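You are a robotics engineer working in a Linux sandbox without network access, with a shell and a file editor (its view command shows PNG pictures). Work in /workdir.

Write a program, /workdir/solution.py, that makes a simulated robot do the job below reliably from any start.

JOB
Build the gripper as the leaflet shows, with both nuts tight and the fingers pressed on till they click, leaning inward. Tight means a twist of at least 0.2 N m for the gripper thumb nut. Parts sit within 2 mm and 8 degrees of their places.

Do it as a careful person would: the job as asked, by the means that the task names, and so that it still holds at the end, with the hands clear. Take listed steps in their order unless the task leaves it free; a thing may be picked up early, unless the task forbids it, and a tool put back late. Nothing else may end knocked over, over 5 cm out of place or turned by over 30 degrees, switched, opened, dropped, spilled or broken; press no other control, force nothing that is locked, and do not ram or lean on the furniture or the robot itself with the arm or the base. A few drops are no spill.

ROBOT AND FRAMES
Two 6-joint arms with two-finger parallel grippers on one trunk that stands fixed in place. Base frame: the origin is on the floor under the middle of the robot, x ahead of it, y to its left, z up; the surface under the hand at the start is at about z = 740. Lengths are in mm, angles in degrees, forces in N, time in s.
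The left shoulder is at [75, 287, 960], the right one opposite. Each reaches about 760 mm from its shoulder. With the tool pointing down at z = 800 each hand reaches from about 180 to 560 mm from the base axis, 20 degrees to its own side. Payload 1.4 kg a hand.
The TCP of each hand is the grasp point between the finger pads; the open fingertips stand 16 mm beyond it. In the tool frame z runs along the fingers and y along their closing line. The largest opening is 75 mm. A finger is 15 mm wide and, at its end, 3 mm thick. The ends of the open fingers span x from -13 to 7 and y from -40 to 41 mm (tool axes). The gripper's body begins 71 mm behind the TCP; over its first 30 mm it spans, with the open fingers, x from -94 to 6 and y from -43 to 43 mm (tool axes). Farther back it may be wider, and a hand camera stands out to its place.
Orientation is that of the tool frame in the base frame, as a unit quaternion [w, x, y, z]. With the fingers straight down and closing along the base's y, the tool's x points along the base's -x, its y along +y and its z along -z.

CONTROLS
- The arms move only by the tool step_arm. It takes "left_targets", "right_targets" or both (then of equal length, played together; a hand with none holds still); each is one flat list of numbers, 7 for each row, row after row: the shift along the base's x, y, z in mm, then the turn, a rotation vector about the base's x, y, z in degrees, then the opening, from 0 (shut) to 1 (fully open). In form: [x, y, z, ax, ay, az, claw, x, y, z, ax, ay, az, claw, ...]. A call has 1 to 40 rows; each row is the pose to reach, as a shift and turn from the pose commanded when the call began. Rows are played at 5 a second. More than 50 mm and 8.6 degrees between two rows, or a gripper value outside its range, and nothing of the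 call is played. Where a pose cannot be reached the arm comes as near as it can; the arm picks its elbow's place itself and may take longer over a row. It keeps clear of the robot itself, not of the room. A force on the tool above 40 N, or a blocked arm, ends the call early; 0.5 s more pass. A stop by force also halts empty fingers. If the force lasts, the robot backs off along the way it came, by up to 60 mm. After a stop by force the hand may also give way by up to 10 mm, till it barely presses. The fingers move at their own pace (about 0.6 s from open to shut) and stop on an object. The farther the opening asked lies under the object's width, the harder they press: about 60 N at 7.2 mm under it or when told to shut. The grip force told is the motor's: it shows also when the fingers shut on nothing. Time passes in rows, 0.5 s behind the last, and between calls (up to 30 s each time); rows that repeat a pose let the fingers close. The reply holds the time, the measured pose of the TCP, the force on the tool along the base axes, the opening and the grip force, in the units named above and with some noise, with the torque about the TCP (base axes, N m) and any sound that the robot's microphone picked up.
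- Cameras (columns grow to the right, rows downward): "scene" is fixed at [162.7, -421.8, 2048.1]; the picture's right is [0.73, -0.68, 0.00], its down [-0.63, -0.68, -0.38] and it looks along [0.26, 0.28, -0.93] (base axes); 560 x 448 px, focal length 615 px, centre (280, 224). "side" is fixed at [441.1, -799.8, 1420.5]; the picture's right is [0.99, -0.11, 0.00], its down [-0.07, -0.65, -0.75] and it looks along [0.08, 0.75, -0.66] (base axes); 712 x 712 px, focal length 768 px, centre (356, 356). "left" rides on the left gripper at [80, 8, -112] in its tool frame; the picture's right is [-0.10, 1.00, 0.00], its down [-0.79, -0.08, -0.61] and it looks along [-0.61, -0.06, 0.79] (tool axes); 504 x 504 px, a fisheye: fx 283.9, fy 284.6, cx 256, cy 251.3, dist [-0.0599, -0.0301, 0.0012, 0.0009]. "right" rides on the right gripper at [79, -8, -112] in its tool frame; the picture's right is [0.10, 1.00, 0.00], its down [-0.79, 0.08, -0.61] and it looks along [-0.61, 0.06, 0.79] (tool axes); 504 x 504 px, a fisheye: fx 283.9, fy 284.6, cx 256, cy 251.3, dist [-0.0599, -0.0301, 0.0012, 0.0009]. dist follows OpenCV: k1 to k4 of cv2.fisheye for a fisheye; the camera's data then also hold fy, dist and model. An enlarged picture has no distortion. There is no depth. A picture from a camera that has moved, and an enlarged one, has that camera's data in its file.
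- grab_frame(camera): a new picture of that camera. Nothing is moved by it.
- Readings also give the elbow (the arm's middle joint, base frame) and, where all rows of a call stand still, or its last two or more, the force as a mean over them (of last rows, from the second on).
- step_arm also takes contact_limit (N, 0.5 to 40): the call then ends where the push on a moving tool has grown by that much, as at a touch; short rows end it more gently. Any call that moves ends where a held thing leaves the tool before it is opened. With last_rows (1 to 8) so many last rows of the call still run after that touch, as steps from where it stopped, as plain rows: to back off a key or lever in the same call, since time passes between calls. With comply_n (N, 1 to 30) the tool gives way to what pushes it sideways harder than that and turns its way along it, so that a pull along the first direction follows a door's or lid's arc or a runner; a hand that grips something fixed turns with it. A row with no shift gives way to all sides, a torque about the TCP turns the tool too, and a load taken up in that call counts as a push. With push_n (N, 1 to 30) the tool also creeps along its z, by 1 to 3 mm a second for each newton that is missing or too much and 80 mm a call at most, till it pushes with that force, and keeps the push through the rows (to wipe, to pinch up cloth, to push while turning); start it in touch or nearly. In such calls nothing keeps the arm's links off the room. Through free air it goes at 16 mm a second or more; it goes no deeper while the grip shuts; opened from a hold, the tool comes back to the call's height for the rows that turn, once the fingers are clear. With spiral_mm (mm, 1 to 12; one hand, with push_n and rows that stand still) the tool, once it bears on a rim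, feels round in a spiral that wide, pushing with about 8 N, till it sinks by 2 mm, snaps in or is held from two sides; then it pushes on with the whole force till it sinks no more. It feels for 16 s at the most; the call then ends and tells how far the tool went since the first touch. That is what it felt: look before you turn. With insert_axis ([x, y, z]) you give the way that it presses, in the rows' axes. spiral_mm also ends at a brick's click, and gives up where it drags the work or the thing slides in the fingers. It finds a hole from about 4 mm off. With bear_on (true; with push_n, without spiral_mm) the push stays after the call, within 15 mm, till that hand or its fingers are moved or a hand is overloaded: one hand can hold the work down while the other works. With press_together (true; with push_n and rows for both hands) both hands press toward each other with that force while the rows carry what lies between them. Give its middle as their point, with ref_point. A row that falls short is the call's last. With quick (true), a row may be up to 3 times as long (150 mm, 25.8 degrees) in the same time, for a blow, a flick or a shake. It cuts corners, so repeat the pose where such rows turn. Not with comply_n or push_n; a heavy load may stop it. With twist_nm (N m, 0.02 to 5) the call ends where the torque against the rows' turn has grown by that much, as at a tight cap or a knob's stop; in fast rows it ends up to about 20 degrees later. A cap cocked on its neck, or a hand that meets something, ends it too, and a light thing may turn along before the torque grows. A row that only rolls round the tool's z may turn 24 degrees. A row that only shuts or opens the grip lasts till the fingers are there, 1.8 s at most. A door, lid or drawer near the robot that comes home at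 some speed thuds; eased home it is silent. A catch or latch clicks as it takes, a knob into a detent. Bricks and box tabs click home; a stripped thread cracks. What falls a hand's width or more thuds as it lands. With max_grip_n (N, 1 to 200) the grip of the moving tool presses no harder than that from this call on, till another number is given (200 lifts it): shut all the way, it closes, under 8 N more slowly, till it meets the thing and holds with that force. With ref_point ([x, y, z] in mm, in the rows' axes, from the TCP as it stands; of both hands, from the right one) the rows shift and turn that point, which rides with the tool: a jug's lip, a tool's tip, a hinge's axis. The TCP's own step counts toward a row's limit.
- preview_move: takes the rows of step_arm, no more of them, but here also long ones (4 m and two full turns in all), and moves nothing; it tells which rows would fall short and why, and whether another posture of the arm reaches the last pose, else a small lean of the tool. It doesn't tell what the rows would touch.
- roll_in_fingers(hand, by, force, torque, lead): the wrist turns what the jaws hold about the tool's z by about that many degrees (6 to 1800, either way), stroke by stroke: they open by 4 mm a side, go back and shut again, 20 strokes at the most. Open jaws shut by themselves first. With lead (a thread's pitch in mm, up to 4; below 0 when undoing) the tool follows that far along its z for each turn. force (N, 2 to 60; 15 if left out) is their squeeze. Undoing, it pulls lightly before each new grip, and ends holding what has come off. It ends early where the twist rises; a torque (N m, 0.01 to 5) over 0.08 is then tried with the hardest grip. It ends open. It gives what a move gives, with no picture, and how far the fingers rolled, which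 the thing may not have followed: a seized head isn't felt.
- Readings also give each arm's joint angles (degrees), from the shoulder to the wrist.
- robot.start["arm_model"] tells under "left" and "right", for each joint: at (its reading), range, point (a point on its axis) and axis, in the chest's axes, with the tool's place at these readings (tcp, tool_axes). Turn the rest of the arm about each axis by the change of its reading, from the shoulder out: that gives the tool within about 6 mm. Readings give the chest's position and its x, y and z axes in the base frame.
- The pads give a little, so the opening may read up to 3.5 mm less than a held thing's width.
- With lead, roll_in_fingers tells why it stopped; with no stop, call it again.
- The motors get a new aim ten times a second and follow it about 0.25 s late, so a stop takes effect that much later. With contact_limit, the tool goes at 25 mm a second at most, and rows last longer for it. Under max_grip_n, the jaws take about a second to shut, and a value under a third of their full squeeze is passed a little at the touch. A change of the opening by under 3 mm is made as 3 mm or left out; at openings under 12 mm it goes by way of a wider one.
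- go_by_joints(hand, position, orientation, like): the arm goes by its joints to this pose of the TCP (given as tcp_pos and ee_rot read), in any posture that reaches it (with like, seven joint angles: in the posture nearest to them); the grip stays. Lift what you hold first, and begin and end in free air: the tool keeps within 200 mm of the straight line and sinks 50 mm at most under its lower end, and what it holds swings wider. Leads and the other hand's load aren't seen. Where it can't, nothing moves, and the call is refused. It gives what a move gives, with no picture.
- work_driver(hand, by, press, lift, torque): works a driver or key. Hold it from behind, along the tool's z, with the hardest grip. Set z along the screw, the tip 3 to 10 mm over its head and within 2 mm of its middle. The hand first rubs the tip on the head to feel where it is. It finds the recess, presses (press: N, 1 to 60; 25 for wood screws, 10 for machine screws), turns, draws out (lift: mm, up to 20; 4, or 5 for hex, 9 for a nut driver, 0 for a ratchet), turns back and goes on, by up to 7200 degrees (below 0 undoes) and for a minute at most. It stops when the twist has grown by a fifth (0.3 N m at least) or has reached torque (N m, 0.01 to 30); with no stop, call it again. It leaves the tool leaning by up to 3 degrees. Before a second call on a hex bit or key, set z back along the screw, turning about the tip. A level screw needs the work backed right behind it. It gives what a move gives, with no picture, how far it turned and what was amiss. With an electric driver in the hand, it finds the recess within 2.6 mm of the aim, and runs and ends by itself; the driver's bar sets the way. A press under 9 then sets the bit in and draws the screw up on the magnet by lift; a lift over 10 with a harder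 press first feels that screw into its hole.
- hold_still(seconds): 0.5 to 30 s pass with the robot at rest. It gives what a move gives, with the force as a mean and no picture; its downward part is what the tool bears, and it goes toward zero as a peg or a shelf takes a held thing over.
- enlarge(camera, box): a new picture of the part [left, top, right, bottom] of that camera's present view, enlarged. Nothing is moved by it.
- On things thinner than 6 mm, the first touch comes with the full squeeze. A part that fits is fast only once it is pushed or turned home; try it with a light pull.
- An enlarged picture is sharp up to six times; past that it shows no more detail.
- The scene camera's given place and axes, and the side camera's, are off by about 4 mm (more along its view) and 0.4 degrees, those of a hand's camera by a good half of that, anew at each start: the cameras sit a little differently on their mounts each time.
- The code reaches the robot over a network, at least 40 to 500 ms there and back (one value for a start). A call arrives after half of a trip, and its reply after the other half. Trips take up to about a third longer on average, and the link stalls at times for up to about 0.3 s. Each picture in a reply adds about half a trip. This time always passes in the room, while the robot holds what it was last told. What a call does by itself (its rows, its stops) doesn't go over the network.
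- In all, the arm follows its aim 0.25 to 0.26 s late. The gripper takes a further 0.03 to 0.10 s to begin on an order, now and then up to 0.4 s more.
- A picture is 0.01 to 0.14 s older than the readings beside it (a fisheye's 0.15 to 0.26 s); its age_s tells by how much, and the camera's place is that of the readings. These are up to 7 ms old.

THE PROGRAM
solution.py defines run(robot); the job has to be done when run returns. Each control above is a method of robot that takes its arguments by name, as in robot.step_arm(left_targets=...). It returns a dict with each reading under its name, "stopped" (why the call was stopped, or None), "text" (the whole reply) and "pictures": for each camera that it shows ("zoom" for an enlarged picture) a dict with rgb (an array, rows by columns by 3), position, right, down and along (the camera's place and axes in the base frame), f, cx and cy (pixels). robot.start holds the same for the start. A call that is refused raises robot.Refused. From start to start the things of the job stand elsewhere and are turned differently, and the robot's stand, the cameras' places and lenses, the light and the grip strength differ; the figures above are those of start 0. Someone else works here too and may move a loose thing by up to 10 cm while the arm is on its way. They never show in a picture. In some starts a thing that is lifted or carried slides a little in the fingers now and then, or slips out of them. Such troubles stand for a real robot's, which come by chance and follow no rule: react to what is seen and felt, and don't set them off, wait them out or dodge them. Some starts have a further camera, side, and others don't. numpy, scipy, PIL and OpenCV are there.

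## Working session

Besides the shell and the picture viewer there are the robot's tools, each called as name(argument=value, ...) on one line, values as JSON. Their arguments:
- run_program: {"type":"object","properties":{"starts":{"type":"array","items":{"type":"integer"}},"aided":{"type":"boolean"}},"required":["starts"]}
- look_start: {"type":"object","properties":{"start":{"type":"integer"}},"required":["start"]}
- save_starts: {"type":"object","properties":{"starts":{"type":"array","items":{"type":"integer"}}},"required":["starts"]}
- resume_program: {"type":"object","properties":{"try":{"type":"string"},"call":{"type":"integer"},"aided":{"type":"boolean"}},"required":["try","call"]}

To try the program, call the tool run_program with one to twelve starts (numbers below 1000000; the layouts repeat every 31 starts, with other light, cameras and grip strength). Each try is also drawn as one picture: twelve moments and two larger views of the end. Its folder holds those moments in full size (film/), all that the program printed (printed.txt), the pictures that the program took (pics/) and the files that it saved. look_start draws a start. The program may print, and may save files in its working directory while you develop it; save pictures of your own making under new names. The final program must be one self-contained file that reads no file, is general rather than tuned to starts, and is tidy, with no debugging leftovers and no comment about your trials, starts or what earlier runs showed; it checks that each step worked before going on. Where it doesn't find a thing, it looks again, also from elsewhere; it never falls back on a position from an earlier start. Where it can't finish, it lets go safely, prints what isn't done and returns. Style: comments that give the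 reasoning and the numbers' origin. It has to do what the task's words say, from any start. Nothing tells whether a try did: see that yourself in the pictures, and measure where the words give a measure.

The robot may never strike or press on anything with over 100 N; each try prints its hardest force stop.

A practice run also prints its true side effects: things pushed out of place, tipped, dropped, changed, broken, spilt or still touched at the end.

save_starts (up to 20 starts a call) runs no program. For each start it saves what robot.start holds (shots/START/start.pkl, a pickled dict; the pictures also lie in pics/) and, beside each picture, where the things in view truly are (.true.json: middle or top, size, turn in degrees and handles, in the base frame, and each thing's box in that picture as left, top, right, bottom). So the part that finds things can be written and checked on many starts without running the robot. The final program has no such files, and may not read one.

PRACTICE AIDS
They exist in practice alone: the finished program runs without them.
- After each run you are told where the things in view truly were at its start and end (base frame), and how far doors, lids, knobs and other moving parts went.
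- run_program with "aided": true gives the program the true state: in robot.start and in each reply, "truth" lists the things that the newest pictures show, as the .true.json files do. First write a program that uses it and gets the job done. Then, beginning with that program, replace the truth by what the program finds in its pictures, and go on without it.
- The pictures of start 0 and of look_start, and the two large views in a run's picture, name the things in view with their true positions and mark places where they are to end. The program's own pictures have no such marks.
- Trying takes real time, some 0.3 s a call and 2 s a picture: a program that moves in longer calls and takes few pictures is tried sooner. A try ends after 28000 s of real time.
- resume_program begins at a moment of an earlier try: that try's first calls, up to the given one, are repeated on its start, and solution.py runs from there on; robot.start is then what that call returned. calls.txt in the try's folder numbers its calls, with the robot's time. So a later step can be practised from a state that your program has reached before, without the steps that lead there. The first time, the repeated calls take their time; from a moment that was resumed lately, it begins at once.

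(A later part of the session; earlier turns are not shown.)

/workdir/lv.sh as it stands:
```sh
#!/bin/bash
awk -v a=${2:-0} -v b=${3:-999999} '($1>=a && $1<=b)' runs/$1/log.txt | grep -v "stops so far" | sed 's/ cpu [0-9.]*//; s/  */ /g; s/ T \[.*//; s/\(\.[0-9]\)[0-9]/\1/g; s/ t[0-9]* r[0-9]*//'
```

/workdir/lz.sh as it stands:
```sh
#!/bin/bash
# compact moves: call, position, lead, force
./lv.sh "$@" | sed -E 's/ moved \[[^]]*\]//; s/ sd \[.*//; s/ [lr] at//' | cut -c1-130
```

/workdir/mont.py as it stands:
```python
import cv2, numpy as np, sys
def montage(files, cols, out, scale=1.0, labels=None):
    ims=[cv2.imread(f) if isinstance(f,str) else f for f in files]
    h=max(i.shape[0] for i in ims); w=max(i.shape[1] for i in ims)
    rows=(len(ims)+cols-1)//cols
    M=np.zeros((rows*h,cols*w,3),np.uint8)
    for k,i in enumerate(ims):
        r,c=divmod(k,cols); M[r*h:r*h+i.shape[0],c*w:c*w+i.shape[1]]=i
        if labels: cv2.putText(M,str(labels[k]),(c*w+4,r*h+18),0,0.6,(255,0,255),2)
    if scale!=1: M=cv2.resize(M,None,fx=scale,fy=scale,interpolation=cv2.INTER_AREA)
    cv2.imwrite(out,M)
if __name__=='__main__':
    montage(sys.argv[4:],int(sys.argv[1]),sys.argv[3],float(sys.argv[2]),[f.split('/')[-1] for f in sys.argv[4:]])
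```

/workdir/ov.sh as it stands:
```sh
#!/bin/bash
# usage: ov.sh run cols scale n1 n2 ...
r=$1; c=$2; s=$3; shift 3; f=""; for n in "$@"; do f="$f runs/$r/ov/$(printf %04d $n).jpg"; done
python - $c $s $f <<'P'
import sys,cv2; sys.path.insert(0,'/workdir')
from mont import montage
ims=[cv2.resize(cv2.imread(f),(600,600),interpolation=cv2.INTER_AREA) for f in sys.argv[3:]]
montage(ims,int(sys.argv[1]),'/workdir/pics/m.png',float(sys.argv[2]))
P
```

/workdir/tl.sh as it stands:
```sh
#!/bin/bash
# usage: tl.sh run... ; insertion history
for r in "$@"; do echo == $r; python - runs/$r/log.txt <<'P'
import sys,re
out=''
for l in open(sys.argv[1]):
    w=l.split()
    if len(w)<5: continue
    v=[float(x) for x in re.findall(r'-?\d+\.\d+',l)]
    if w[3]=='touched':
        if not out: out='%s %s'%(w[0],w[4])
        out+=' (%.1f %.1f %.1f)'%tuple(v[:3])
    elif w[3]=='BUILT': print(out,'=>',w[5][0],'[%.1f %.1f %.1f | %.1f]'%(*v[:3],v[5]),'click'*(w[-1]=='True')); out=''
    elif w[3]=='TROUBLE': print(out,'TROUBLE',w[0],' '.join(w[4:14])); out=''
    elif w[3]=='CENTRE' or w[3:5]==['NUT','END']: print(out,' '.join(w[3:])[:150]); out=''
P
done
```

run_program(starts=[1004,1005,1007,1008])

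```text
start 1004: the program ran to its end; ended at 1885 s after 1507 calls; force stops 0; side effects: none; picture: runs/031_start1004/film.png
truly, at the start (base frame, mm): gripper body middle [488.0, -59.0, 784.0], turned 23.0 degrees; servo motor middle [549.0, 102.0, 770.0], turned 60.0 degrees; guide frame middle [618.0, 195.0, 752.0], turned -90.0 degrees; brass pinion middle [545.0, 193.0, 749.0], turned -90.0 degrees; slotted cover middle [629.0, -297.0, 755.0], turned -89.0 degrees; brass spacer middle [545.0, 275.0, 750.0], turned -90.0 degrees; toothed slider middle [479.0, 216.0, 759.0], turned -90.0 degrees; rubber fingertip middle [565.0, -300.0, 757.0], turned -14.0 degrees; brass spacer middle [477.0, 275.0, 750.0], turned -90.0 degrees; toothed slider middle [479.0, 128.0, 759.0], turned -90.0 degrees; rubber fingertip middle [513.0, -280.0, 757.0], turned 74.0 degrees; gripper thumb nut middle [527.0, -353.0, 751.0], turned -69.0 degrees; gripper finger middle [453.0, -222.0, 754.0], turned -14.0 degrees; gripper thumb nut middle [486.0, -375.0, 751.0], turned -89.0 degrees; gripper finger middle [510.0, -236.0, 754.0], turned 111.0 degrees; gripper drive tray middle [550.0, 195.0, 746.0], turned -90.0 degrees
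truly, at the end (base frame, mm): gripper body middle [286.0, 17.0, 784.0], turned 118.0 degrees; servo motor middle [291.0, 8.0, 782.0], turned 118.0 degrees; guide frame middle [286.0, 17.0, 801.0], turned -62.0 degrees; slotted cover middle [286.0, 17.0, 812.0], turned -62.0 degrees; brass spacer middle [317.0, -41.0, 786.0], turned -121.0 degrees; toothed slider middle [279.0, 15.0, 814.0], turned 119.0 degrees; rubber fingertip middle [565.0, -300.0, 757.0], turned -14.0 degrees; brass spacer middle [255.0, 75.0, 786.0], turned -35.0 degrees; toothed slider middle [293.0, 19.0, 814.0], turned -62.0 degrees; rubber fingertip middle [513.0, -280.0, 757.0], turned 74.0 degrees; gripper thumb nut middle [255.0, 75.0, 822.0], turned 73.0 degrees; gripper finger middle [453.0, -222.0, 754.0], turned -14.0 degrees; gripper thumb nut middle [486.0, -375.0, 751.0], turned -89.0 degrees; gripper finger middle [510.0, -236.0, 754.0], turned 111.0 degrees; gripper drive tray middle [550.0, 195.0, 746.0], turned -90.0 degrees
the left arm was stopped: stopped in row 1 (left hand): the arm was blocked; the commanded pose is now the measured one
the nut isn't seen on its stud
it slipped out of the fingers
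it slipped out of the fingers
the nut isn't where it was
the jaws didn't get down beside the nut
the jaws didn't get down beside the nut
Not done: nut 1, nut 2, finger 1, finger 2, tip 1, tip 2, centring the sliders
calls 1507 real 1951 cpu 93

start 1005: the program ran to its end; ended at 2276 s after 2010 calls; force stops 0; side effects: none; picture: runs/031_start1005/film.png
truly, at the start (base frame, mm): gripper body middle [528.0, -53.0, 784.0], turned -111.0 degrees; servo motor middle [545.0, 130.0, 770.0], turned -90.0 degrees; guide frame middle [618.0, 195.0, 752.0], turned -90.0 degrees; brass pinion middle [545.0, 193.0, 749.0], turned -90.0 degrees; slotted cover middle [622.0, -295.0, 755.0], turned -90.0 degrees; brass spacer middle [545.0, 275.0, 750.0], turned -90.0 degrees; toothed slider middle [479.0, 216.0, 759.0], turned -90.0 degrees; rubber fingertip middle [519.0, -227.0, 757.0], turned 172.0 degrees; brass spacer middle [477.0, 275.0, 750.0], turned -90.0 degrees; toothed slider middle [479.0, 128.0, 759.0], turned -90.0 degrees; rubber fingertip middle [563.0, -311.0, 757.0], turned -161.0 degrees; gripper thumb nut middle [562.0, -390.0, 751.0], turned 15.0 degrees; gripper finger middle [560.0, -258.0, 754.0], turned 4.0 degrees; gripper thumb nut middle [477.0, -370.0, 751.0], turned -90.0 degrees; gripper finger middle [477.0, -227.0, 772.0], turned -90.0 degrees; gripper finger tray middle [550.0, -295.0, 746.0], turned -90.0 degrees
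truly, at the end (base frame, mm): gripper body middle [325.0, 8.0, 784.0], turned -100.0 degrees; servo motor middle [326.0, 18.0, 782.0], turned -100.0 degrees; guide frame middle [325.0, 8.0, 801.0], turned -100.0 degrees; brass pinion middle [325.0, 8.0, 803.0], turned -173.0 degrees; slotted cover middle [325.0, 8.0, 812.0], turned 80.0 degrees; brass spacer middle [313.0, -57.0, 786.0], turned 110.0 degrees; toothed slider middle [319.0, 14.0, 814.0], turned 79.0 degrees; rubber fingertip middle [322.0, -10.0, 865.0], turned -101.0 degrees; brass spacer middle [336.0, 73.0, 786.0], turned -115.0 degrees; toothed slider middle [331.0, 2.0, 814.0], turned -100.0 degrees; rubber fingertip middle [328.0, 26.0, 865.0], turned -101.0 degrees; gripper thumb nut middle [313.0, -57.0, 822.0], turned 36.0 degrees; gripper finger middle [329.0, 32.0, 844.0], turned 79.0 degrees; gripper thumb nut middle [336.0, 73.0, 822.0], turned -121.0 degrees; gripper finger middle [321.0, -16.0, 844.0], turned -101.0 degrees; gripper drive tray middle [550.0, 195.0, 746.0], turned -90.0 degrees
The gripper is built.
calls 2010 real 3030 cpu 96

start 1007: the program ran to its end; ended at 2625 s after 2137 calls; force stops 0; side effects: none; picture: runs/031_start1007/film.png
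truly, at the start (base frame, mm): gripper body middle [542.0, -7.0, 784.0], turned 161.0 degrees; servo motor middle [545.0, 180.0, 770.0], turned -90.0 degrees; guide frame middle [618.0, 245.0, 752.0], turned -90.0 degrees; brass pinion middle [545.0, 243.0, 749.0], turned -90.0 degrees; slotted cover middle [622.0, -245.0, 755.0], turned -90.0 degrees; brass spacer middle [545.0, 325.0, 750.0], turned -90.0 degrees; toothed slider middle [479.0, 266.0, 759.0], turned -90.0 degrees; rubber fingertip middle [495.0, -142.0, 757.0], turned -60.0 degrees; brass spacer middle [477.0, 325.0, 750.0], turned -90.0 degrees; toothed slider middle [479.0, 178.0, 759.0], turned -90.0 degrees; rubber fingertip middle [647.0, -140.0, 757.0], turned -130.0 degrees; gripper thumb nut middle [533.0, -320.0, 751.0], turned -148.0 degrees; gripper finger middle [491.0, -266.0, 754.0], turned -151.0 degrees; gripper thumb nut middle [494.0, -225.0, 751.0], turned -79.0 degrees; gripper finger middle [455.0, -155.0, 754.0], turned 53.0 degrees; gripper finger tray middle [550.0, -245.0, 746.0], turned -90.0 degrees
truly, at the end (base frame, mm): gripper body middle [316.0, -6.0, 784.0], turned 90.0 degrees; servo motor middle [315.0, -15.0, 782.0], turned 89.0 degrees; guide frame middle [316.0, -6.0, 801.0], turned -90.0 degrees; brass pinion middle [316.0, -5.0, 803.0], turned -179.0 degrees; slotted cover middle [315.0, -6.0, 812.0], turned 90.0 degrees; brass spacer middle [315.0, -72.0, 786.0], turned 53.0 degrees; toothed slider middle [309.0, -1.0, 814.0], turned 91.0 degrees; rubber fingertip middle [316.0, 13.0, 865.0], turned -90.0 degrees; brass spacer middle [316.0, 60.0, 786.0], turned 106.0 degrees; toothed slider middle [323.0, -9.0, 814.0], turned -90.0 degrees; rubber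 fingertip middle [316.0, -23.0, 865.0], turned 90.0 degrees; gripper thumb nut middle [316.0, 60.0, 822.0], turned -43.0 degrees; gripper finger middle [316.0, 18.0, 844.0], turned 90.0 degrees; gripper thumb nut middle [315.0, -72.0, 822.0], turned 5.0 degrees; gripper finger middle [316.0, -29.0, 844.0], turned -90.0 degrees; gripper finger tray middle [550.0, -245.0, 746.0], turned -90.0 degrees
something is in the left hand's way
The gripper is built.
calls 2137 real 3143 cpu 103

start 1008: the program ran to its end; ended at 2077 s after 2189 calls; force stops 0; side effects: none; picture: runs/031_start1008/film.png
truly, at the start (base frame, mm): gripper body middle [515.0, -40.0, 784.0], turned 59.0 degrees; servo motor middle [545.0, 130.0, 770.0], turned -90.0 degrees; guide frame middle [618.0, 195.0, 752.0], turned -90.0 degrees; brass pinion middle [546.0, 226.0, 749.0], turned -121.0 degrees; slotted cover middle [622.0, -295.0, 755.0], turned -90.0 degrees; brass spacer middle [545.0, 275.0, 750.0], turned -90.0 degrees; toothed slider middle [479.0, 216.0, 759.0], turned -90.0 degrees; rubber fingertip middle [528.0, -276.0, 757.0], turned 42.0 degrees; brass spacer middle [477.0, 275.0, 750.0], turned -90.0 degrees; toothed slider middle [459.0, 112.0, 759.0], turned 5.0 degrees; rubber fingertip middle [547.0, -320.0, 757.0], turned -89.0 degrees; gripper thumb nut middle [545.0, -370.0, 751.0], turned -90.0 degrees; gripper finger middle [545.0, -227.0, 772.0], turned -90.0 degrees; gripper thumb nut middle [499.0, -392.0, 751.0], turned -19.0 degrees; gripper finger middle [508.0, -216.0, 754.0], turned 13.0 degrees; gripper drive tray middle [550.0, 195.0, 746.0], turned -90.0 degrees
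truly, at the end (base frame, mm): gripper body middle [295.0, -4.0, 784.0], turned 54.0 degrees; servo motor middle [289.0, -12.0, 782.0], turned 54.0 degrees; guide frame middle [295.0, -4.0, 801.0], turned -126.0 degrees; brass pinion middle [295.0, -4.0, 803.0], turned 144.0 degrees; slotted cover middle [295.0, -4.0, 812.0], turned 54.0 degrees; brass spacer middle [256.0, -57.0, 786.0], turned -151.0 degrees; toothed slider middle [298.0, -11.0, 814.0], turned -126.0 degrees; rubber fingertip middle [285.0, -18.0, 865.0], turned 54.0 degrees; brass spacer middle [334.0, 49.0, 786.0], turned -172.0 degrees; toothed slider middle [292.0, 4.0, 814.0], turned 55.0 degrees; rubber fingertip middle [306.0, 11.0, 865.0], turned -126.0 degrees; gripper thumb nut middle [334.0, 49.0, 822.0], turned -42.0 degrees; gripper finger middle [309.0, 15.0, 844.0], turned 55.0 degrees; gripper thumb nut middle [256.0, -58.0, 822.0], turned 93.0 degrees; gripper finger middle [281.0, -22.0, 844.0], turned -126.0 degrees; gripper drive tray middle [550.0, 195.0, 746.0], turned -90.0 degrees
it slipped out of the fingers
the spacer isn't where it was
the nut isn't where it was
the body isn't where it was
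the tip isn't where it was
The gripper is built.
calls 2189 real 2670 cpu 115
```

```bash
cd /workdir; ./tl.sh 031_start1004 031_start1005 031_start1007 031_start1008 | cut -c1-330
```

```text
== 031_start1004
177 servo (0.4 -1.0 -0.6) => T [0.0 0.2 -0.0 | -0.0] 
246 spacer (1.2 0.3 -0.3) => T [-0.1 0.3 -0.0 | 0.1] 
317 spacer (1.6 -0.1 0.2) => T [0.1 0.1 0.0 | -0.1] 
420 frame (1.3 2.0 23.5) (1.8 2.8 23.9) (0.9 3.3 26.0) (-1.4 -0.9 28.1) (0.8 3.6 22.8) (-0.5 2.8 23.9) TROUBLE 582 the left arm was stopped: stopped in row 1 (left
704 frame (0.1 0.5 0.9) => T [0.0 -0.1 0.1 | -0.1] 
769 pinion (0.5 -0.7 -0.0) => T [0.2 -0.4 0.1 | 0.3] 
831 slider (0.5 -0.6 0.1) => T [0.4 -0.2 0.1 | -0.2] 
894 slider (0.4 -0.2 -1.0) => T [-0.1 0.3 -0.1 | -0.1] 
998 cover (-0.1 0.1 3.0) => T [-0.1 0.5 0.2 | -0.3] 
1056 nut (-0.5 -0.1 -1.3) TROUBLE 1150 the nut isn't seen on its stud
 TROUBLE 1191 it slipped out of the fingers
 TROUBLE 1257 it slipped out of the fingers
 TROUBLE 1300 the nut isn't where it was
 TROUBLE 1384 the jaws didn't get down beside the nut
 TROUBLE 1468 the jaws didn't get down beside the nut
== 031_start1005
172 servo (0.3 -0.3 1.0) => T [-0.1 0.4 -0.1 | 0.3] 
246 spacer (0.1 0.3 1.9) => T [0.0 -0.5 0.1 | 0.1] 
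315 spacer (-1.1 0.7 0.8) => T [-0.0 0.0 -0.0 | -0.0] 
420 frame (0.5 -0.3 22.8) (0.6 -0.1 23.3) (1.1 1.5 23.8) (-0.2 -0.4 1.2) => T [0.1 -0.3 0.1 | -0.0] 
536 pinion (0.3 0.0 0.0) => T [0.0 -0.1 0.0 | -0.1] 
601 slider (0.4 -0.2 -0.7) => T [-0.0 0.1 -0.0 | -0.2] 
658 slider (0.6 0.8 10.5) (0.6 -0.5 10.6) (0.5 -0.2 10.8) (0.5 0.3 1.1) => T [0.2 -0.2 0.1 | -0.7] 
813 cover (-0.1 -0.1 -0.4) => T [-0.1 -0.2 -0.0 | -0.1] 
868 nut (-0.1 -0.4 -0.4) NUT END [-0.13 -0.25 -6.88] 2199.18 body [325.92 8.21] -93.43
1023 nut (1.2 -0.0 2.3) NUT END [-0.18 -0.33 -7.67] 2207.55 body [323.96 9.55] -98.49
1379 finger (0.9 0.2 0.0) => T [0.3 -0.3 -0.1 | 0.2] click
1514 finger (-0.2 1.2 -0.4) => T [-0.2 -0.6 -0.1 | 0.2] click
1586 tip (-0.2 0.3 0.6) => T [0.1 -0.2 -0.1 | 0.0] 
1657 tip (1.0 -0.4 20.3) (1.3 -0.4 20.2) (-0.1 -0.1 18.8) (0.9 1.5 20.5) (-0.3 0.6 19.4) (-0.8 0.2 19.7) (0.5 2.1 20.5) (-0.5 -0.7 18.9) (-0.2 0.4 19.9) (0.3 1.8 20.8) (-0.0 -0.1 20.1) (0.9 0.1 20.8) (-0.5 -0.9 19.5) (-0.6 1.3 21.1) (1.9 -1.2 20.6) (-0.1 -1.3 19.3) (-0.4 0.1 11.7) => T [0.2 2.0 -0.0 | 0.0] 
 CENTRE 2.63 [array([ 19.79, 0.78, 112.04]), array([-21.47, 0.23, 111.92])]
 CENTRE 0.12 [array([ 17.44, 0.8 , 112.05]), array([-18.79, 0.14, 111.92])]
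== 031_start1007
161 servo (-0.6 2.1 23.9) (-0.0 -0.4 0.1) => T [-0.0 0.5 -0.1 | -0.1] 
256 spacer (0.3 0.2 1.4) => T [-0.4 -0.1 0.1 | 0.1] 
330 spacer (-1.1 -0.9 -0.0) => T [-0.4 -0.1 0.1 | 0.0] 
434 frame (1.4 2.4 23.2) (1.0 2.6 24.2) (0.2 3.2 25.2) TROUBLE 516 something is in the left hand's way
611 frame (-0.8 1.2 35.2) (0.6 3.0 35.7) (0.9 3.2 34.3) (-0.8 -0.9 34.7) (0.5 3.9 34.9) (0.4 -1.6 34.1) (1.3 3.9 34.9) (-3.3 -1.3 33.9) (-0.5 1.1 34.5) (-0.0 -1.0 22.0) (0.1 -0.7 22.2) (0.2 -0.7 22.2) (0.2 -0.9 22.1) (0.9 -0.1 22.5) (0.1 -1.1 22.6) (0.4 0.3 22.7) (-0.2 -1.6 13.4) (0.2 -0.5 2.3) => T [-0.2 -0.2 0.1 | -0.1] 
1013 pinion (0.1 -0.2 -1.1) => T [-0.6 0.1 -0.1 | 0.3] 
1079 slider (0.8 -1.4 -0.7) => T [0.5 -0.4 0.1 | -1.1] 
1148 slider (0.3 -0.1 0.1) => T [-0.1 0.2 -0.0 | -0.3] 
1252 cover (-0.4 -0.2 0.1) => T [-0.1 -0.4 -0.1 | -0.3] 
1314 nut (-0.7 0.1 -1.2) NUT END [0.00 0.15 -7.44] 2218.68 body [313.33 -3.24] 91.79
1481 nut (-0.3 0.2 -0.2) NUT END [-0.02 0.04 -6.36] 2218.08 body [314.42 -4.03] 89.32
1697 finger (-0.5 -2.1 -0.1) => T [-0.1 -2.4 -0.0 | -0.2] click
 => T [-0.2 -2.2 -0.3 | -0.2] click
1827 finger (0.2 -1.3 0.6) => T [0.1 -0.2 -0.0 | 0.1] click
1893 tip (0.5 0.9 15.6) => T [0.2 0.3 0.1 | -0.1] 
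2019 tip (0.3 -0.1 17.3) (-0.6 0.3 18.1) (-1.4 0.4 19.7) (-0.3 0.7 18.4) (0.2 0.8 -2.2) => T [0.6 0.5 0.1 | 0.3] 
 CENTRE -3.33 [array([ 14.35, 0.14, 111.94]), array([-14.99, -0.41, 111.95])]
 CENTRE -0.37 [array([ 17.43, 0.06, 112.07]), array([-17.84, -0.41, 111.92])]
== 031_start1008
 TROUBLE 135 it slipped out of the fingers
234 servo (0.0 0.6 1.8) => T [-0.0 0.2 -0.0 | 0.2] 
310 spacer (1.1 -0.3 -0.7) => T [-0.3 0.1 -0.1 | 0.0] 
 TROUBLE 320 the spacer isn't where it was
412 spacer (1.8 0.2 -0.9) => T [-0.5 0.4 -0.1 | -0.0] 
517 frame (0.3 -0.1 23.4) (0.4 2.3 24.1) (0.6 3.0 22.9) (-0.2 3.5 23.9) (0.5 3.6 23.5) (-0.6 3.8 23.4) (-1.9 1.5 24.3) (-0.9 3.6 23.6) (-0.1 -0.6 14.7) (0.6 1.1 1.6) => T [0.0 0.1 0.0 | -0.2] 
815 pinion (0.7 -3.0 9.3) (-0.7 0.4 -0.1) => T [-0.0 0.4 -4.7 | 0.2] 
904 slider (1.1 -1.8 8.6) (0.5 0.1 8.6) (0.7 0.4 8.5) (0.1 -0.5 -0.5) => T [-0.1 -0.4 0.0 | -0.1] 
1014 slider (0.1 1.6 8.8) (0.6 -0.5 -0.8) => T [0.3 -0.1 -0.0 | 0.3] 
1157 cover (0.2 0.4 2.5) => T [-0.6 -0.5 -0.1 | 0.0] 
 TROUBLE 1177 the nut isn't where it was
1245 nut (0.2 1.7 4.9) (1.0 3.6 6.2) (2.2 1.9 5.9) (0.9 2.6 5.5) (0.4 1.5 4.8) (0.9 3.5 5.8) (1.9 2.1 6.0) (1.8 4.4 6.2) (-0.4 0.5 -0.1) NUT END [0.04 0.11 -6.13] 2235.03 body [295.00 -12.29] 86.44
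 TROUBLE 1528 the body isn't where it was
1633 nut (-0.8 -0.6 -0.2) NUT END [-0.52 -0.12 -8.33] 2217.48 body [280.19 -6.76] 53.70
1842 finger (0.9 0.1 0.5) => T [0.2 -0.2 -0.0 | -0.1] click
1968 finger (-0.3 0.3 -0.7) => T [-0.5 -0.0 -0.0 | 0.1] click
2056 tip (0.8 0.7 -1.8) => T [-0.3 0.3 -0.2 | -0.1] 
 TROUBLE 2078 the tip isn't where it was
2145 tip (0.6 0.7 -2.2) => T [0.3 0.1 0.1 | -0.0] 
 CENTRE -1.81 [array([ 15.6 , 0.75, 111.71]), array([-16.77, 0.76, 112.01])]
 CENTRE -0.25 [array([ 17.39, 0.76, 111.73]), array([-18.1 , 0.7 , 111.97])]
```

```bash
cd /workdir; ./lz.sh 031_start1008 490 560
```

```text
490 m116 frame +0 held q 0.7 n 356 d [0.0 -0.0 0.0 0.1 -0.0 0.0]
491 [310.0 -3.3 861.6] aim+ [-57.9 -2.8 3.2] lead [-0.3 -1.4 12.1] p 0.0 w 58.1 F [4.7 -6.3 -3.0]
492 [310.2 -3.9 860.8] aim+ [0.8 -0.3 -1.1] lead [0.2 -1.1 11.6] p 0.0 w 58.1 F [4.3 -5.1 -2.7]
493 m117 frame +0 held q 0.7 n 356 d [0.0 -0.0 0.0 0.0 0.0 -0.0]
493 m118 body +3 q 0.6 n 19 d [-0.2 0.3 -0.1 0.0 -0.0 0.0]
494 [310.9 -5.4 855.5] aim+ [0.3 -0.2 -6.4] lead [-0.5 -0.5 10.5] p 0.0 w 58.1 F [7.0 -10.0 -3.5]
495 [309.9 -4.0 852.5] aim+ [0.3 1.1 -3.1] lead [1.0 -0.6 10.3] p 0.0 w 58.1 F [3.5 -4.1 -2.4]
496 [309.4 -3.3 848.5] aim+ [-0.9 1.6 -9.9] lead [0.6 0.2 4.7] p 0.0 w 58.1 F [0.5 -1.5 -2.1]
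497 [310.1 -4.3 848.4] aim+ [1.0 -0.5 0.0] lead [0.7 0.6 4.9] p 0.0 w 58.1 F [1.6 -2.3 -2.2]
498 m119 frame +0 held q 0.7 n 356 d [0.0 -0.0 0.0 0.0 0.0 0.0]
498 m120 body +3 q 0.6 n 32 d [0.4 0.4 -0.0 0.0 0.0 0.2]
499 [309.9 -5.1 848.1] aim+ [0.7 0.3 0.0] lead [1.1 0.1 4.6] p 0.0 w 58.1 F [1.2 -1.0 -3.0]
500 [309.8 -4.9 847.8] aim+ [-0.5 2.2 0.1] lead [1.1 1.5 5.4] p 0.0 w 58.1 F [-0.7 0.6 -3.9]
501 [309.6 -4.8 847.8] aim+ [0.7 0.7 -0.0] lead [1.4 1.9 5.4] p 0.0 w 58.1 F [-0.4 0.7 -2.9]
502 [310.0 -4.6 847.8] aim+ [1.1 0.8 0.0] lead [2.0 2.5 5.4] p 0.0 w 58.1 F [-0.4 0.4 -2.6]
503 [310.3 -4.0 847.8] aim+ [1.2 -1.1 -1.7] lead [2.6 1.2 3.9] p 0.0 w 58.1 F [-0.6 1.5 -2.8]
504 [310.5 -3.8 847.8] aim+ [0.2 -0.0 -1.5] lead [2.5 1.0 2.6] p 0.9 w 58.1 F [-2.6 2.6 -1.0]
505 [310.8 -4.1 847.8] aim+ [0.1 -0.2 -1.5] lead [2.1 1.8 1.2] p 2.0 w 58.1 F [-0.9 -0.1 -1.0]
506 [311.2 -4.6 847.6] aim+ [-0.0 -0.0 -1.5] lead [1.7 2.2 0.0] p 3.3 w 58.1 F [0.3 0.2 -1.1]
507 [311.4 -4.9 847.3] aim+ [-0.2 0.2 -1.5] lead [1.2 2.4 -0.8] p 4.3 w 58.1 F [0.3 -0.6 -1.1]
508 [311.1 -4.3 845.4] aim+ [-0.3 0.3 -1.5] lead [1.6 2.5 -0.1] p 4.5 w 58.1 F [-2.4 0.4 -1.7]
509 [311.3 -4.5 843.3] aim+ [-0.2 0.0 -1.5] lead [1.3 2.9 0.4] p 1.4 w 58.1 F [-1.3 2.2 -1.4]
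510 [311.3 -4.5 842.1] aim+ [-0.3 0.1 -1.5] lead [1.1 3.2 0.1] p 0.0 w 58.1 F [-0.4 -0.1 -1.0]
511 [310.6 -3.9 838.5] aim+ [-0.0 -0.0 -3.4] lead [1.3 2.2 0.2] p 0.0 w 58.1 F [-3.7 5.8 -2.4]
512 [311.1 -4.3 834.5] aim+ [0.2 -0.2 -3.4] lead [1.1 2.5 0.7] p 0.0 w 58.1 F [-1.7 1.4 -1.0]
513 [311.2 -4.5 834.3] aim+ [-0.0 -0.0 -3.4] lead [1.0 2.6 -2.5] p 0.0 w 58.1 F [-1.0 1.1 0.0]
514 [311.3 -4.6 834.1] aim+ [-0.0 -0.0 -3.4] lead [0.9 2.8 -5.8] p 3.1 w 58.1 F [1.3 -2.0 3.1]
515 [311.4 -4.8 834.1] aim+ [-0.0 0.0 -3.4] lead [0.7 3.1 -9.2] p 6.3 w 58.1 F [1.6 -2.4 4.4]
516 [311.5 -4.9 833.9] aim+ [-0.1 0.0 -3.4] lead [0.5 3.2 -12.5] p 9.7 w 58.1 F [1.9 -3.9 5.9]
517 m121 frame +0 held q 0.7 n 346 d [0.0 -0.1 -0.0 -0.1 -0.0 0.0]
517 m122 body +3 q 0.7 n 41 d [-0.0 -0.4 0.1 -0.1 0.0 0.1]
517 touched frame [0.3 -0.1 23.3 0.0 0.2 -0.3]
518 [311.8 -5.1 833.6] aim+ [1.4 -0.4 17.8] lead [2.2 2.3 3.9] p 12.9 w 58.1 F [2.6 -3.5 -1.2]
519 [311.1 -4.2 834.6] aim+ [0.6 -0.8 12.6] lead [3.2 0.8 14.8] p 0.0 w 58.1 F [2.7 -3.2 -5.0]
520 [311.1 -4.3 837.8] aim+ [-0.4 0.6 3.0] lead [2.7 1.2 14.7] p 0.0 w 58.1 F [0.5 -2.6 -5.7]
521 [310.6 -3.6 837.6] aim+ [-0.9 0.9 -11.0] lead [1.3 2.8 4.7] p 0.0 w 58.1 F [-0.2 -0.6 -1.9]
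522 [310.6 -3.5 837.6] aim+ [0.0 0.0 -2.0] lead [1.4 2.7 2.7] p 0.1 w 58.1 F [-0.3 -0.9 -2.5]
523 [310.9 -3.8 837.5] aim+ [0.0 0.0 -2.0] lead [1.3 3.1 1.0] p 2.0 w 58.1 F [1.3 -2.0 -1.7]
524 [310.8 -3.9 837.4] aim+ [-0.1 0.1 -2.0] lead [1.1 3.2 -0.5] p 3.4 w 58.1 F [-0.4 0.7 -1.2]
525 [310.8 -3.9 834.6] aim+ [-0.1 0.1 -1.9] lead [1.2 3.3 0.8] p 4.5 w 58.1 F [-0.3 -1.9 -0.1]
526 [310.9 -4.0 834.5] aim+ [-1.2 1.7 0.2] lead [0.5 4.8 1.0] p 0.0 w 58.1 F [-0.4 0.5 -0.7]
527 [310.9 -4.0 834.5] aim+ [-0.2 0.4 -0.0] lead [0.3 5.3 0.9] p 0.0 w 58.1 F [-0.9 1.3 -0.9]
528 [311.2 -4.0 834.3] aim+ [-0.2 0.4 -0.0] lead [1.0 5.4 1.1] p 0.0 w 58.1 F [-4.5 5.2 -3.1]
529 [311.0 -4.1 834.3] aim+ [-0.6 0.5 -0.0] lead [-0.4 5.9 1.0] p 0.0 w 58.1 F [-2.0 1.7 -1.0]
530 [311.0 -4.0 834.3] aim+ [-0.2 0.3 -1.5] lead [-0.8 6.0 -0.3] p 0.0 w 58.1 F [-1.4 0.8 0.3]
531 [310.9 -3.8 834.2] aim+ [-0.2 0.3 -1.5] lead [-1.3 6.8 -1.7] p 1.3 w 58.1 F [2.5 -4.3 0.3]
532 [310.8 -3.7 833.9] aim+ [0.8 -1.1 -1.7] lead [-0.1 5.6 -3.1] p 2.6 w 58.1 F [-1.5 2.4 1.0]
533 [310.8 -3.7 833.9] aim+ [-0.1 0.1 -1.5] lead [-0.3 5.7 -4.6] p 3.5 w 58.1 F [-2.4 3.2 0.5]
534 [310.9 -4.1 833.6] aim+ [-0.0 0.0 -1.5] lead [-0.1 5.6 -6.0] p 4.8 w 58.1 F [-5.7 6.9 0.2]
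535 [310.9 -3.8 833.6] aim+ [-0.1 0.1 -1.5] lead [-0.5 6.2 -7.5] p 6.2 w 58.1 F [-1.9 1.8 1.9]
536 m123 frame +0 held q 0.7 n 346 d [-0.0 -0.0 -0.0 0.0 0.1 0.0]
536 m124 body +3 q 0.4 n 27 d [-0.4 -1.5 -0.4 0.0 0.0 0.4]
536 touched frame [0.4 2.2 24.1 0.1 0.4 -0.7]
537 [311.2 -3.4 834.2] aim+ [2.9 -3.4 13.0] lead [1.9 3.0 4.5] p 7.7 w 58.1 F [2.2 -4.7 -0.3]
538 [311.5 -3.9 837.1] aim+ [-0.0 -3.1 12.8] lead [1.7 0.0 13.7] p 0.0 w 58.1 F [4.7 -6.8 -4.4]
539 [310.7 -3.0 835.4] aim+ [-2.4 1.5 -9.2] lead [0.4 1.3 7.1] p 0.0 w 58.1 F [1.1 -1.0 -2.6]
540 [310.8 -3.1 835.4] aim+ [0.7 -2.4 -0.1] lead [1.6 -1.0 7.1] p 0.0 w 58.1 F [-2.8 3.5 -3.0]
541 [311.2 -3.7 835.3] aim+ [-0.5 -1.1 0.0] lead [1.0 -0.5 6.9] p 0.0 w 58.1 F [0.3 0.0 -3.1]
542 [310.9 -4.2 835.3] aim+ [-1.0 -0.8 0.0] lead [0.3 -1.0 6.9] p 0.0 w 58.1 F [2.9 -2.4 -2.9]
543 [310.7 -4.4 835.3] aim+ [-0.8 -0.5 -0.0] lead [-0.2 -1.1 6.8] p 0.0 w 58.1 F [1.6 -1.6 -2.6]
544 [310.7 -4.6 835.3] aim+ [-0.3 -0.1 -1.7] lead [-0.5 -1.2 5.3] p 0.0 w 58.1 F [0.9 1.0 -2.6]
545 [310.6 -4.9 835.2] aim+ [-0.3 -0.1 -1.5] lead [-0.9 -1.2 4.1] p 1.0 w 58.1 F [-0.1 0.8 -2.0]
546 [310.6 -5.0 835.1] aim+ [-0.3 0.0 -1.5] lead [-1.0 -1.7 3.1] p 2.0 w 58.1 F [-1.9 4.4 -2.2]
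547 [310.6 -4.8 835.0] aim+ [-0.2 0.1 -1.5] lead [-1.4 -1.3 1.7] p 2.4 w 58.1 F [-1.8 2.5 -0.7]
548 [310.5 -5.3 834.6] aim+ [-0.2 0.0 -1.5] lead [-1.3 -1.3 0.7] p 3.7 w 58.1 F [-3.3 8.1 -2.2]
549 [310.6 -5.6 833.7] aim+ [-0.2 0.2 -1.5] lead [-1.2 -1.3 -0.3] p 4.1 w 58.1 F [-2.7 5.7 -2.1]
550 [310.4 -5.5 833.7] aim+ [-0.7 -0.0 -1.5] lead [-2.2 -1.0 -1.7] p 4.6 w 58.1 F [-3.9 6.0 -0.2]
551 [310.6 -5.6 833.3] aim+ [-0.1 0.1 -1.5] lead [-2.5 -0.6 -2.9] p 5.9 w 58.1 F [-0.8 3.2 -0.1]
552 m125 frame +0 held q 0.7 n 346 d [-0.0 0.0 0.0 0.3 0.0 0.0]
552 m126 body +3 q 0.6 n 22 d [-0.5 -2.8 0.4 -0.1 -0.1 0.3]
552 touched frame [0.6 3.0 22.8 0.6 -0.1 -0.7]
553 [310.9 -5.1 833.1] aim+ [4.5 3.5 8.5] lead [0.7 1.7 4.8] p 6.6 w 57.9 F [1.4 -1.4 -2.3]
554 [310.8 -5.0 834.9] aim+ [-0.9 -3.7 12.6] lead [0.3 -1.2 14.5] p 0.0 w 57.9 F [3.0 -4.1 -4.3]
555 [310.5 -4.6 836.6] aim+ [-1.0 -0.9 2.3] lead [0.1 -2.2 15.1] p 0.0 w 57.9 F [2.0 -2.3 -4.9]
556 [310.1 -4.5 836.6] aim+ [-1.2 -0.7 -9.6] lead [-1.4 -2.4 6.3] p 0.0 w 57.9 F [-0.5 3.1 -3.3]
557 [310.0 -4.5 836.6] aim+ [-0.5 -1.4 -0.7] lead [-1.8 -3.7 5.6] p 0.0 w 57.9 F [1.2 2.0 -2.5]
558 [309.8 -4.5 836.6] aim+ [-0.5 -1.4 -0.7] lead [-2.3 -4.8 4.9] p 0.6 w 57.9 F [-0.7 2.8 -2.3]
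559 [309.9 -4.6 836.6] aim+ [-0.3 -1.4 -0.7] lead [-2.7 -6.1 4.3] p 1.3 w 57.9 F [0.5 2.9 -1.4]
560 [309.9 -4.9 836.5] aim+ [-0.3 -1.3 -0.8] lead [-3.1 -7.2 3.6] p 1.8 w 57.9 F [2.9 -0.6 -0.6]
```

```bash
cd /workdir; ./ov.sh 031_start1008 3 0.9 115 120 121 122 124 126
```

```text
(no output)
```

View /workdir/pics/m.png

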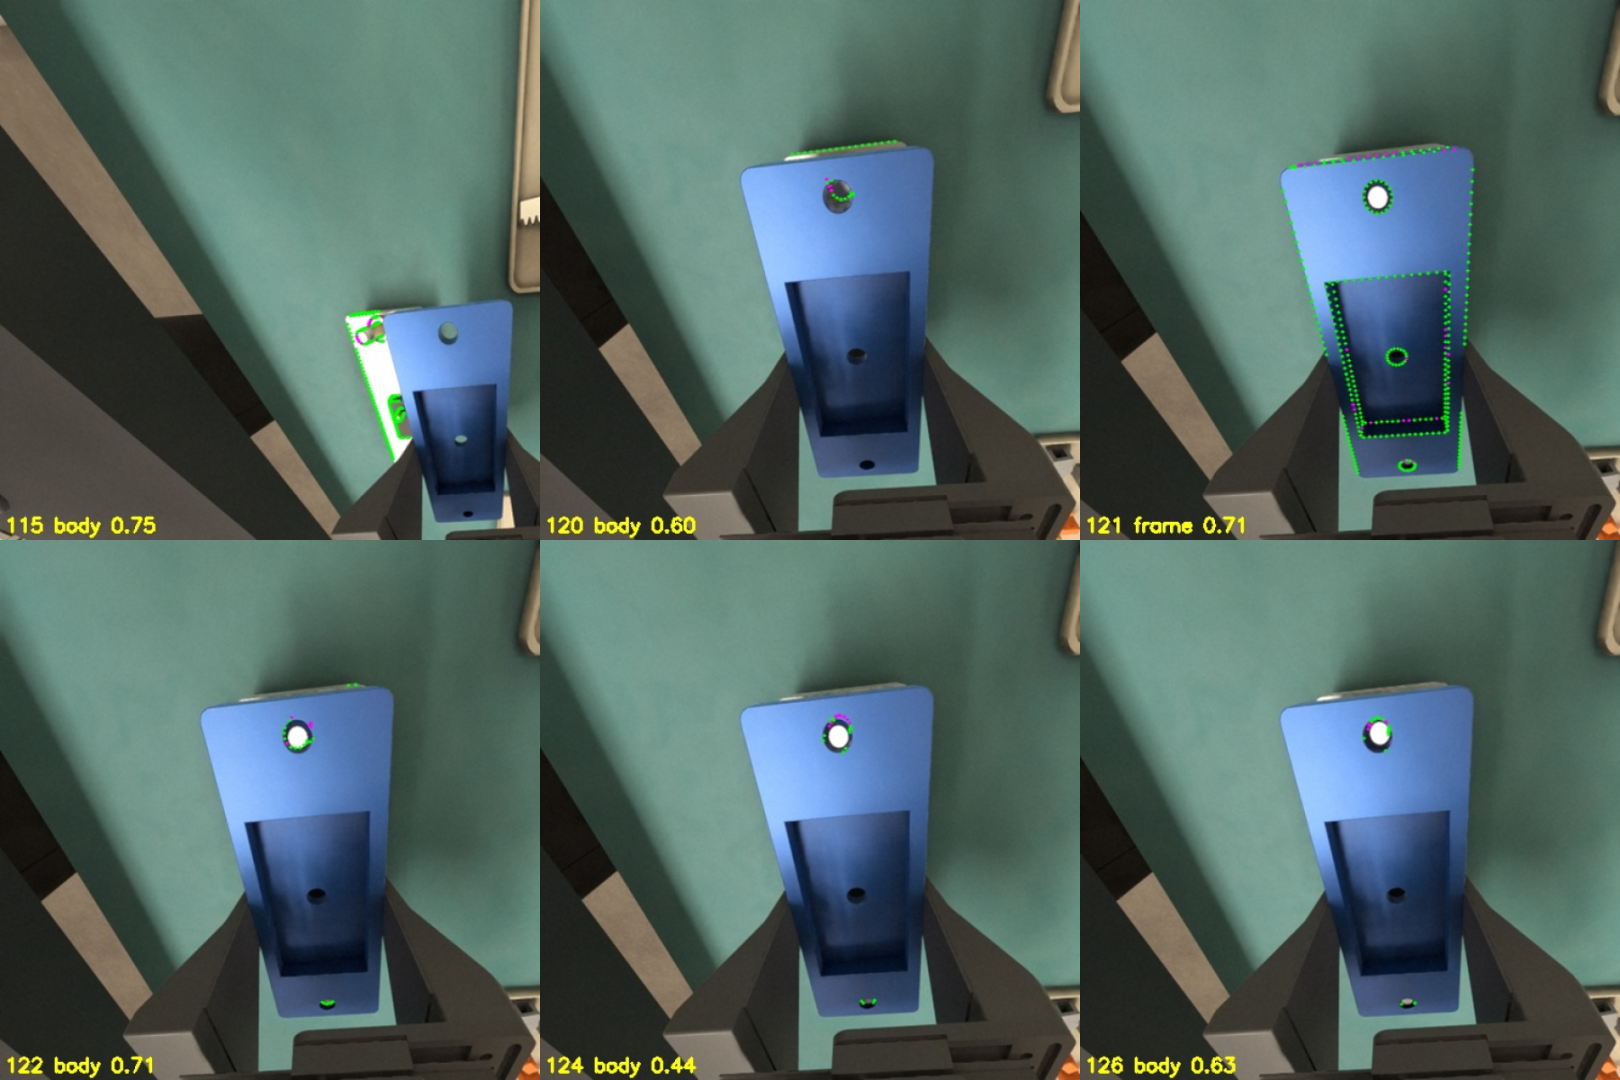

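```bash
cd /workdir; for r in $(ls runs | awk -F_ '$1>=14'); do [ -f runs/$r/log.txt ] && ./tl.sh $r | grep -E "^[0-9]+ (frame|cover)" | sed "s/^/$r /" | cut -c1-250; done; grep -l "spiral" *.py runs/*/calls.txt 2>/dev/null | head
```

```text
020_start11 347 frame (0.5 -0.0 0.4) => [ [0.1 0.1 0.1 | 0.0] 
020_start11 690 cover (0.4 0.0 3.7) (0.1 -0.1 3.4) (0.1 -0.4 3.1) (0.1 -0.4 3.1) (-0.2 -0.5 0.8) => [ [0.1 -0.0 0.2 | 0.1] 
023_start11 368 frame (0.3 -0.4 35.2) (0.3 0.0 1.0) => [ [0.1 -0.1 0.1 | 0.4] 
023_start11 711 cover (0.1 -0.3 3.5) => [ [-0.2 0.7 0.3 | -0.4] 
023_start5 366 frame (0.1 -0.7 22.4) (-0.4 -0.7 22.0) (-0.3 -0.9 21.8) (-0.1 -0.9 22.4) (-0.3 -1.0 21.8) (-0.2 -1.0 22.0) (-0.1 -0.0 35.5) (-0.2 0.9 35.3) (1.9 0.4 35.4) (-1.2 0.9 35.4) (-0.4 0.5 35.4) (-0.7 -0.2 34.8) (0.4 -0.7 0.3) => [ [-0.1 -0.1 
023_start5 846 cover (0.4 0.5 19.3) (-0.1 -0.6 0.5) => [ [0.1 0.1 0.1 | -0.0] 
025_start992 822 frame (0.6 -0.8 19.1) (0.8 -0.9 14.6) (0.3 0.2 1.5) => T [-0.0 -0.1 0.1 | -0.1] 
025_start992 1110 cover (-0.1 0.8 22.1) (1.0 2.0 20.8) (0.7 1.7 20.8) (-0.1 1.7 20.1) (0.3 1.1 20.2) (0.2 -0.9 7.8) (0.5 -0.9 8.2) (0.5 -0.8 7.9) (0.3 -0.7 8.2) (0.5 -0.9 8.2) (-2.2 1.7 20.8) (0.3 2.5 20.4) (0.5 1.9 20.2) (1.0 1.0 20.1) (0.6 -1.1 8.2
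025_start992 1374 cover (-1.1 0.8 19.2) (0.7 -0.0 3.2) => T [-0.1 -0.1 0.0 | -0.1] 
025_start993 449 frame (0.1 -0.4 35.1) (-0.4 -0.8 35.2) (-0.4 -0.8 34.2) (-0.4 -0.6 14.9) (-0.3 0.7 1.4) => T [0.1 -0.1 0.1 | 0.1] 
025_start993 893 cover (-0.1 -1.3 7.4) (0.5 -1.3 1.3) => T [0.2 -0.3 -0.0 | 0.0] 
025_start994 479 frame (0.1 -0.1 0.3) => T [0.1 0.2 -0.1 | -0.3] 
025_start994 811 cover (1.1 1.0 5.6) (0.8 0.6 3.1) => T [0.4 0.3 0.1 | -0.2] 
025_start995 613 frame (-0.0 0.1 0.2) => T [-0.0 -0.2 0.1 | 0.1] 
025_start995 1172 cover (-0.0 0.2 6.0) (-0.2 -0.7 0.3) => T [-0.1 -0.3 -0.1 | -0.2] 
028_start1002 566 frame (-0.3 0.8 36.2) (-0.1 0.2 0.4) => T [0.0 -0.0 0.0 | -0.1] 
030_start1002 656 frame (0.8 1.2 23.4) (0.2 -0.2 13.1) (-0.3 -0.8 0.8) => T [-0.1 0.2 -0.0 | 0.1] 
030_start1002 1101 cover (0.4 -0.7 4.5) (0.5 -0.5 4.6) => T [-0.1 -0.1 0.1 | -0.1] 
030_start996 450 frame (1.5 3.0 35.2) (0.9 0.4 22.6) (1.5 2.1 22.9) (0.8 2.4 22.1) (0.7 2.7 21.6) (0.6 2.6 21.5) (0.6 2.8 21.4) (0.8 2.5 21.5) (0.0 0.1 2.8) => T [0.1 0.0 0.0 | -0.1] 
030_start996 2502 cover (1.2 0.6 19.5) (0.7 0.9 19.4) (1.3 0.5 19.7) (0.8 0.8 19.6) (0.2 1.1 19.9) (0.9 0.8 19.5) (2.5 -1.7 20.5) (1.3 0.5 20.1) (0.5 1.9 19.3) (1.0 1.9 19.4) (1.7 1.7 19.7) (0.4 2.5 19.4) (0.2 2.3 19.4) (2.5 1.6 19.6) (1.7 1.6 19.9) 
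030_start996 2914 cover (0.8 2.2 18.5) (1.6 1.6 18.6) (1.9 1.5 19.2) (0.8 2.8 18.8) (0.8 2.8 18.8) (2.4 2.8 19.5) (1.8 1.7 19.1) (2.0 3.8 19.4) (0.5 1.3 18.5) (0.5 1.4 18.3) (1.1 -0.5 18.3) (0.8 1.3 18.7) (0.2 1.2 18.9) (1.6 1.0 18.7) (1.1 -0.7 19.0)
030_start996 3336 cover (0.7 0.7 19.1) (0.4 0.9 19.2) (0.5 -0.7 19.3) (0.4 0.8 19.7) (0.4 1.0 20.0) (2.1 0.8 20.0) (1.5 -0.9 20.0) (0.5 0.9 20.0) (1.8 0.8 19.8) (2.3 1.5 20.5) (2.3 1.1 20.6) (0.5 2.9 20.4) (0.6 2.8 20.0) (2.4 2.2 19.9) (1.8 -0.6 20.6
030_start996 3749 cover (1.7 1.8 19.5) (1.1 2.2 19.5) (2.0 1.9 19.7) (0.1 3.0 19.3) (0.4 3.2 19.3) (2.3 2.5 19.4) (2.0 2.0 19.6) (0.2 5.5 19.5) (0.8 2.0 19.2) (1.0 2.2 19.3) (1.6 1.6 19.3) (0.3 2.5 19.5) (0.2 2.7 19.4) (2.2 1.9 19.5) (1.6 1.7 19.7) (
030_start996 4165 cover (1.3 1.2 19.4) (0.6 1.3 19.7) (1.2 0.1 19.7) (0.3 1.1 19.6) (0.2 1.1 19.7) (0.8 0.8 19.5) (0.5 0.2 19.2) (0.2 1.1 19.2) (1.1 1.2 19.4) (1.2 1.4 19.5) (1.2 1.2 19.6) (0.8 2.2 19.8) (0.5 2.2 19.8) (2.2 1.8 20.1) (2.1 1.4 20.0) (
030_start996 4591 cover (1.2 0.8 19.7) (0.5 1.8 19.4) (1.2 -0.3 19.1) (0.6 1.2 19.3) (0.3 1.5 19.9) (1.0 1.2 19.6) (0.7 -0.3 19.0) (0.7 1.6 19.8) (0.4 1.2 19.4) (0.6 1.1 19.4) (1.0 0.3 19.3) (0.7 1.3 19.5) (0.1 1.6 19.8) (0.8 1.1 19.8) (0.8 -0.0 19.2
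031_start1004 420 frame (1.3 2.0 23.5) (1.8 2.8 23.9) (0.9 3.3 26.0) (-1.4 -0.9 28.1) (0.8 3.6 22.8) (-0.5 2.8 23.9) TROUBLE 582 the left arm was stopped: stopped in row 1 (left
031_start1004 704 frame (0.1 0.5 0.9) => T [0.0 -0.1 0.1 | -0.1] 
031_start1004 998 cover (-0.1 0.1 3.0) => T [-0.1 0.5 0.2 | -0.3] 
031_start1005 420 frame (0.5 -0.3 22.8) (0.6 -0.1 23.3) (1.1 1.5 23.8) (-0.2 -0.4 1.2) => T [0.1 -0.3 0.1 | -0.0] 
031_start1005 813 cover (-0.1 -0.1 -0.4) => T [-0.1 -0.2 -0.0 | -0.1] 
031_start1007 434 frame (1.4 2.4 23.2) (1.0 2.6 24.2) (0.2 3.2 25.2) TROUBLE 516 something is in the left hand's way
031_start1007 611 frame (-0.8 1.2 35.2) (0.6 3.0 35.7) (0.9 3.2 34.3) (-0.8 -0.9 34.7) (0.5 3.9 34.9) (0.4 -1.6 34.1) (1.3 3.9 34.9) (-3.3 -1.3 33.9) (-0.5 1.1 34.5) (-0.0 -1.0 22.0) (0.1 -0.7 22.2) (0.2 -0.7 22.2) (0.2 -0.9 22.1) (0.9 -0.1 22.5) (0.
031_start1007 1252 cover (-0.4 -0.2 0.1) => T [-0.1 -0.4 -0.1 | -0.3] 
031_start1008 517 frame (0.3 -0.1 23.4) (0.4 2.3 24.1) (0.6 3.0 22.9) (-0.2 3.5 23.9) (0.5 3.6 23.5) (-0.6 3.8 23.4) (-1.9 1.5 24.3) (-0.9 3.6 23.6) (-0.1 -0.6 14.7) (0.6 1.1 1.6) => T [0.0 0.1 0.0 | -0.2] 
031_start1008 1157 cover (0.2 0.4 2.5) => T [-0.6 -0.5 -0.1 | 0.0] 
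```

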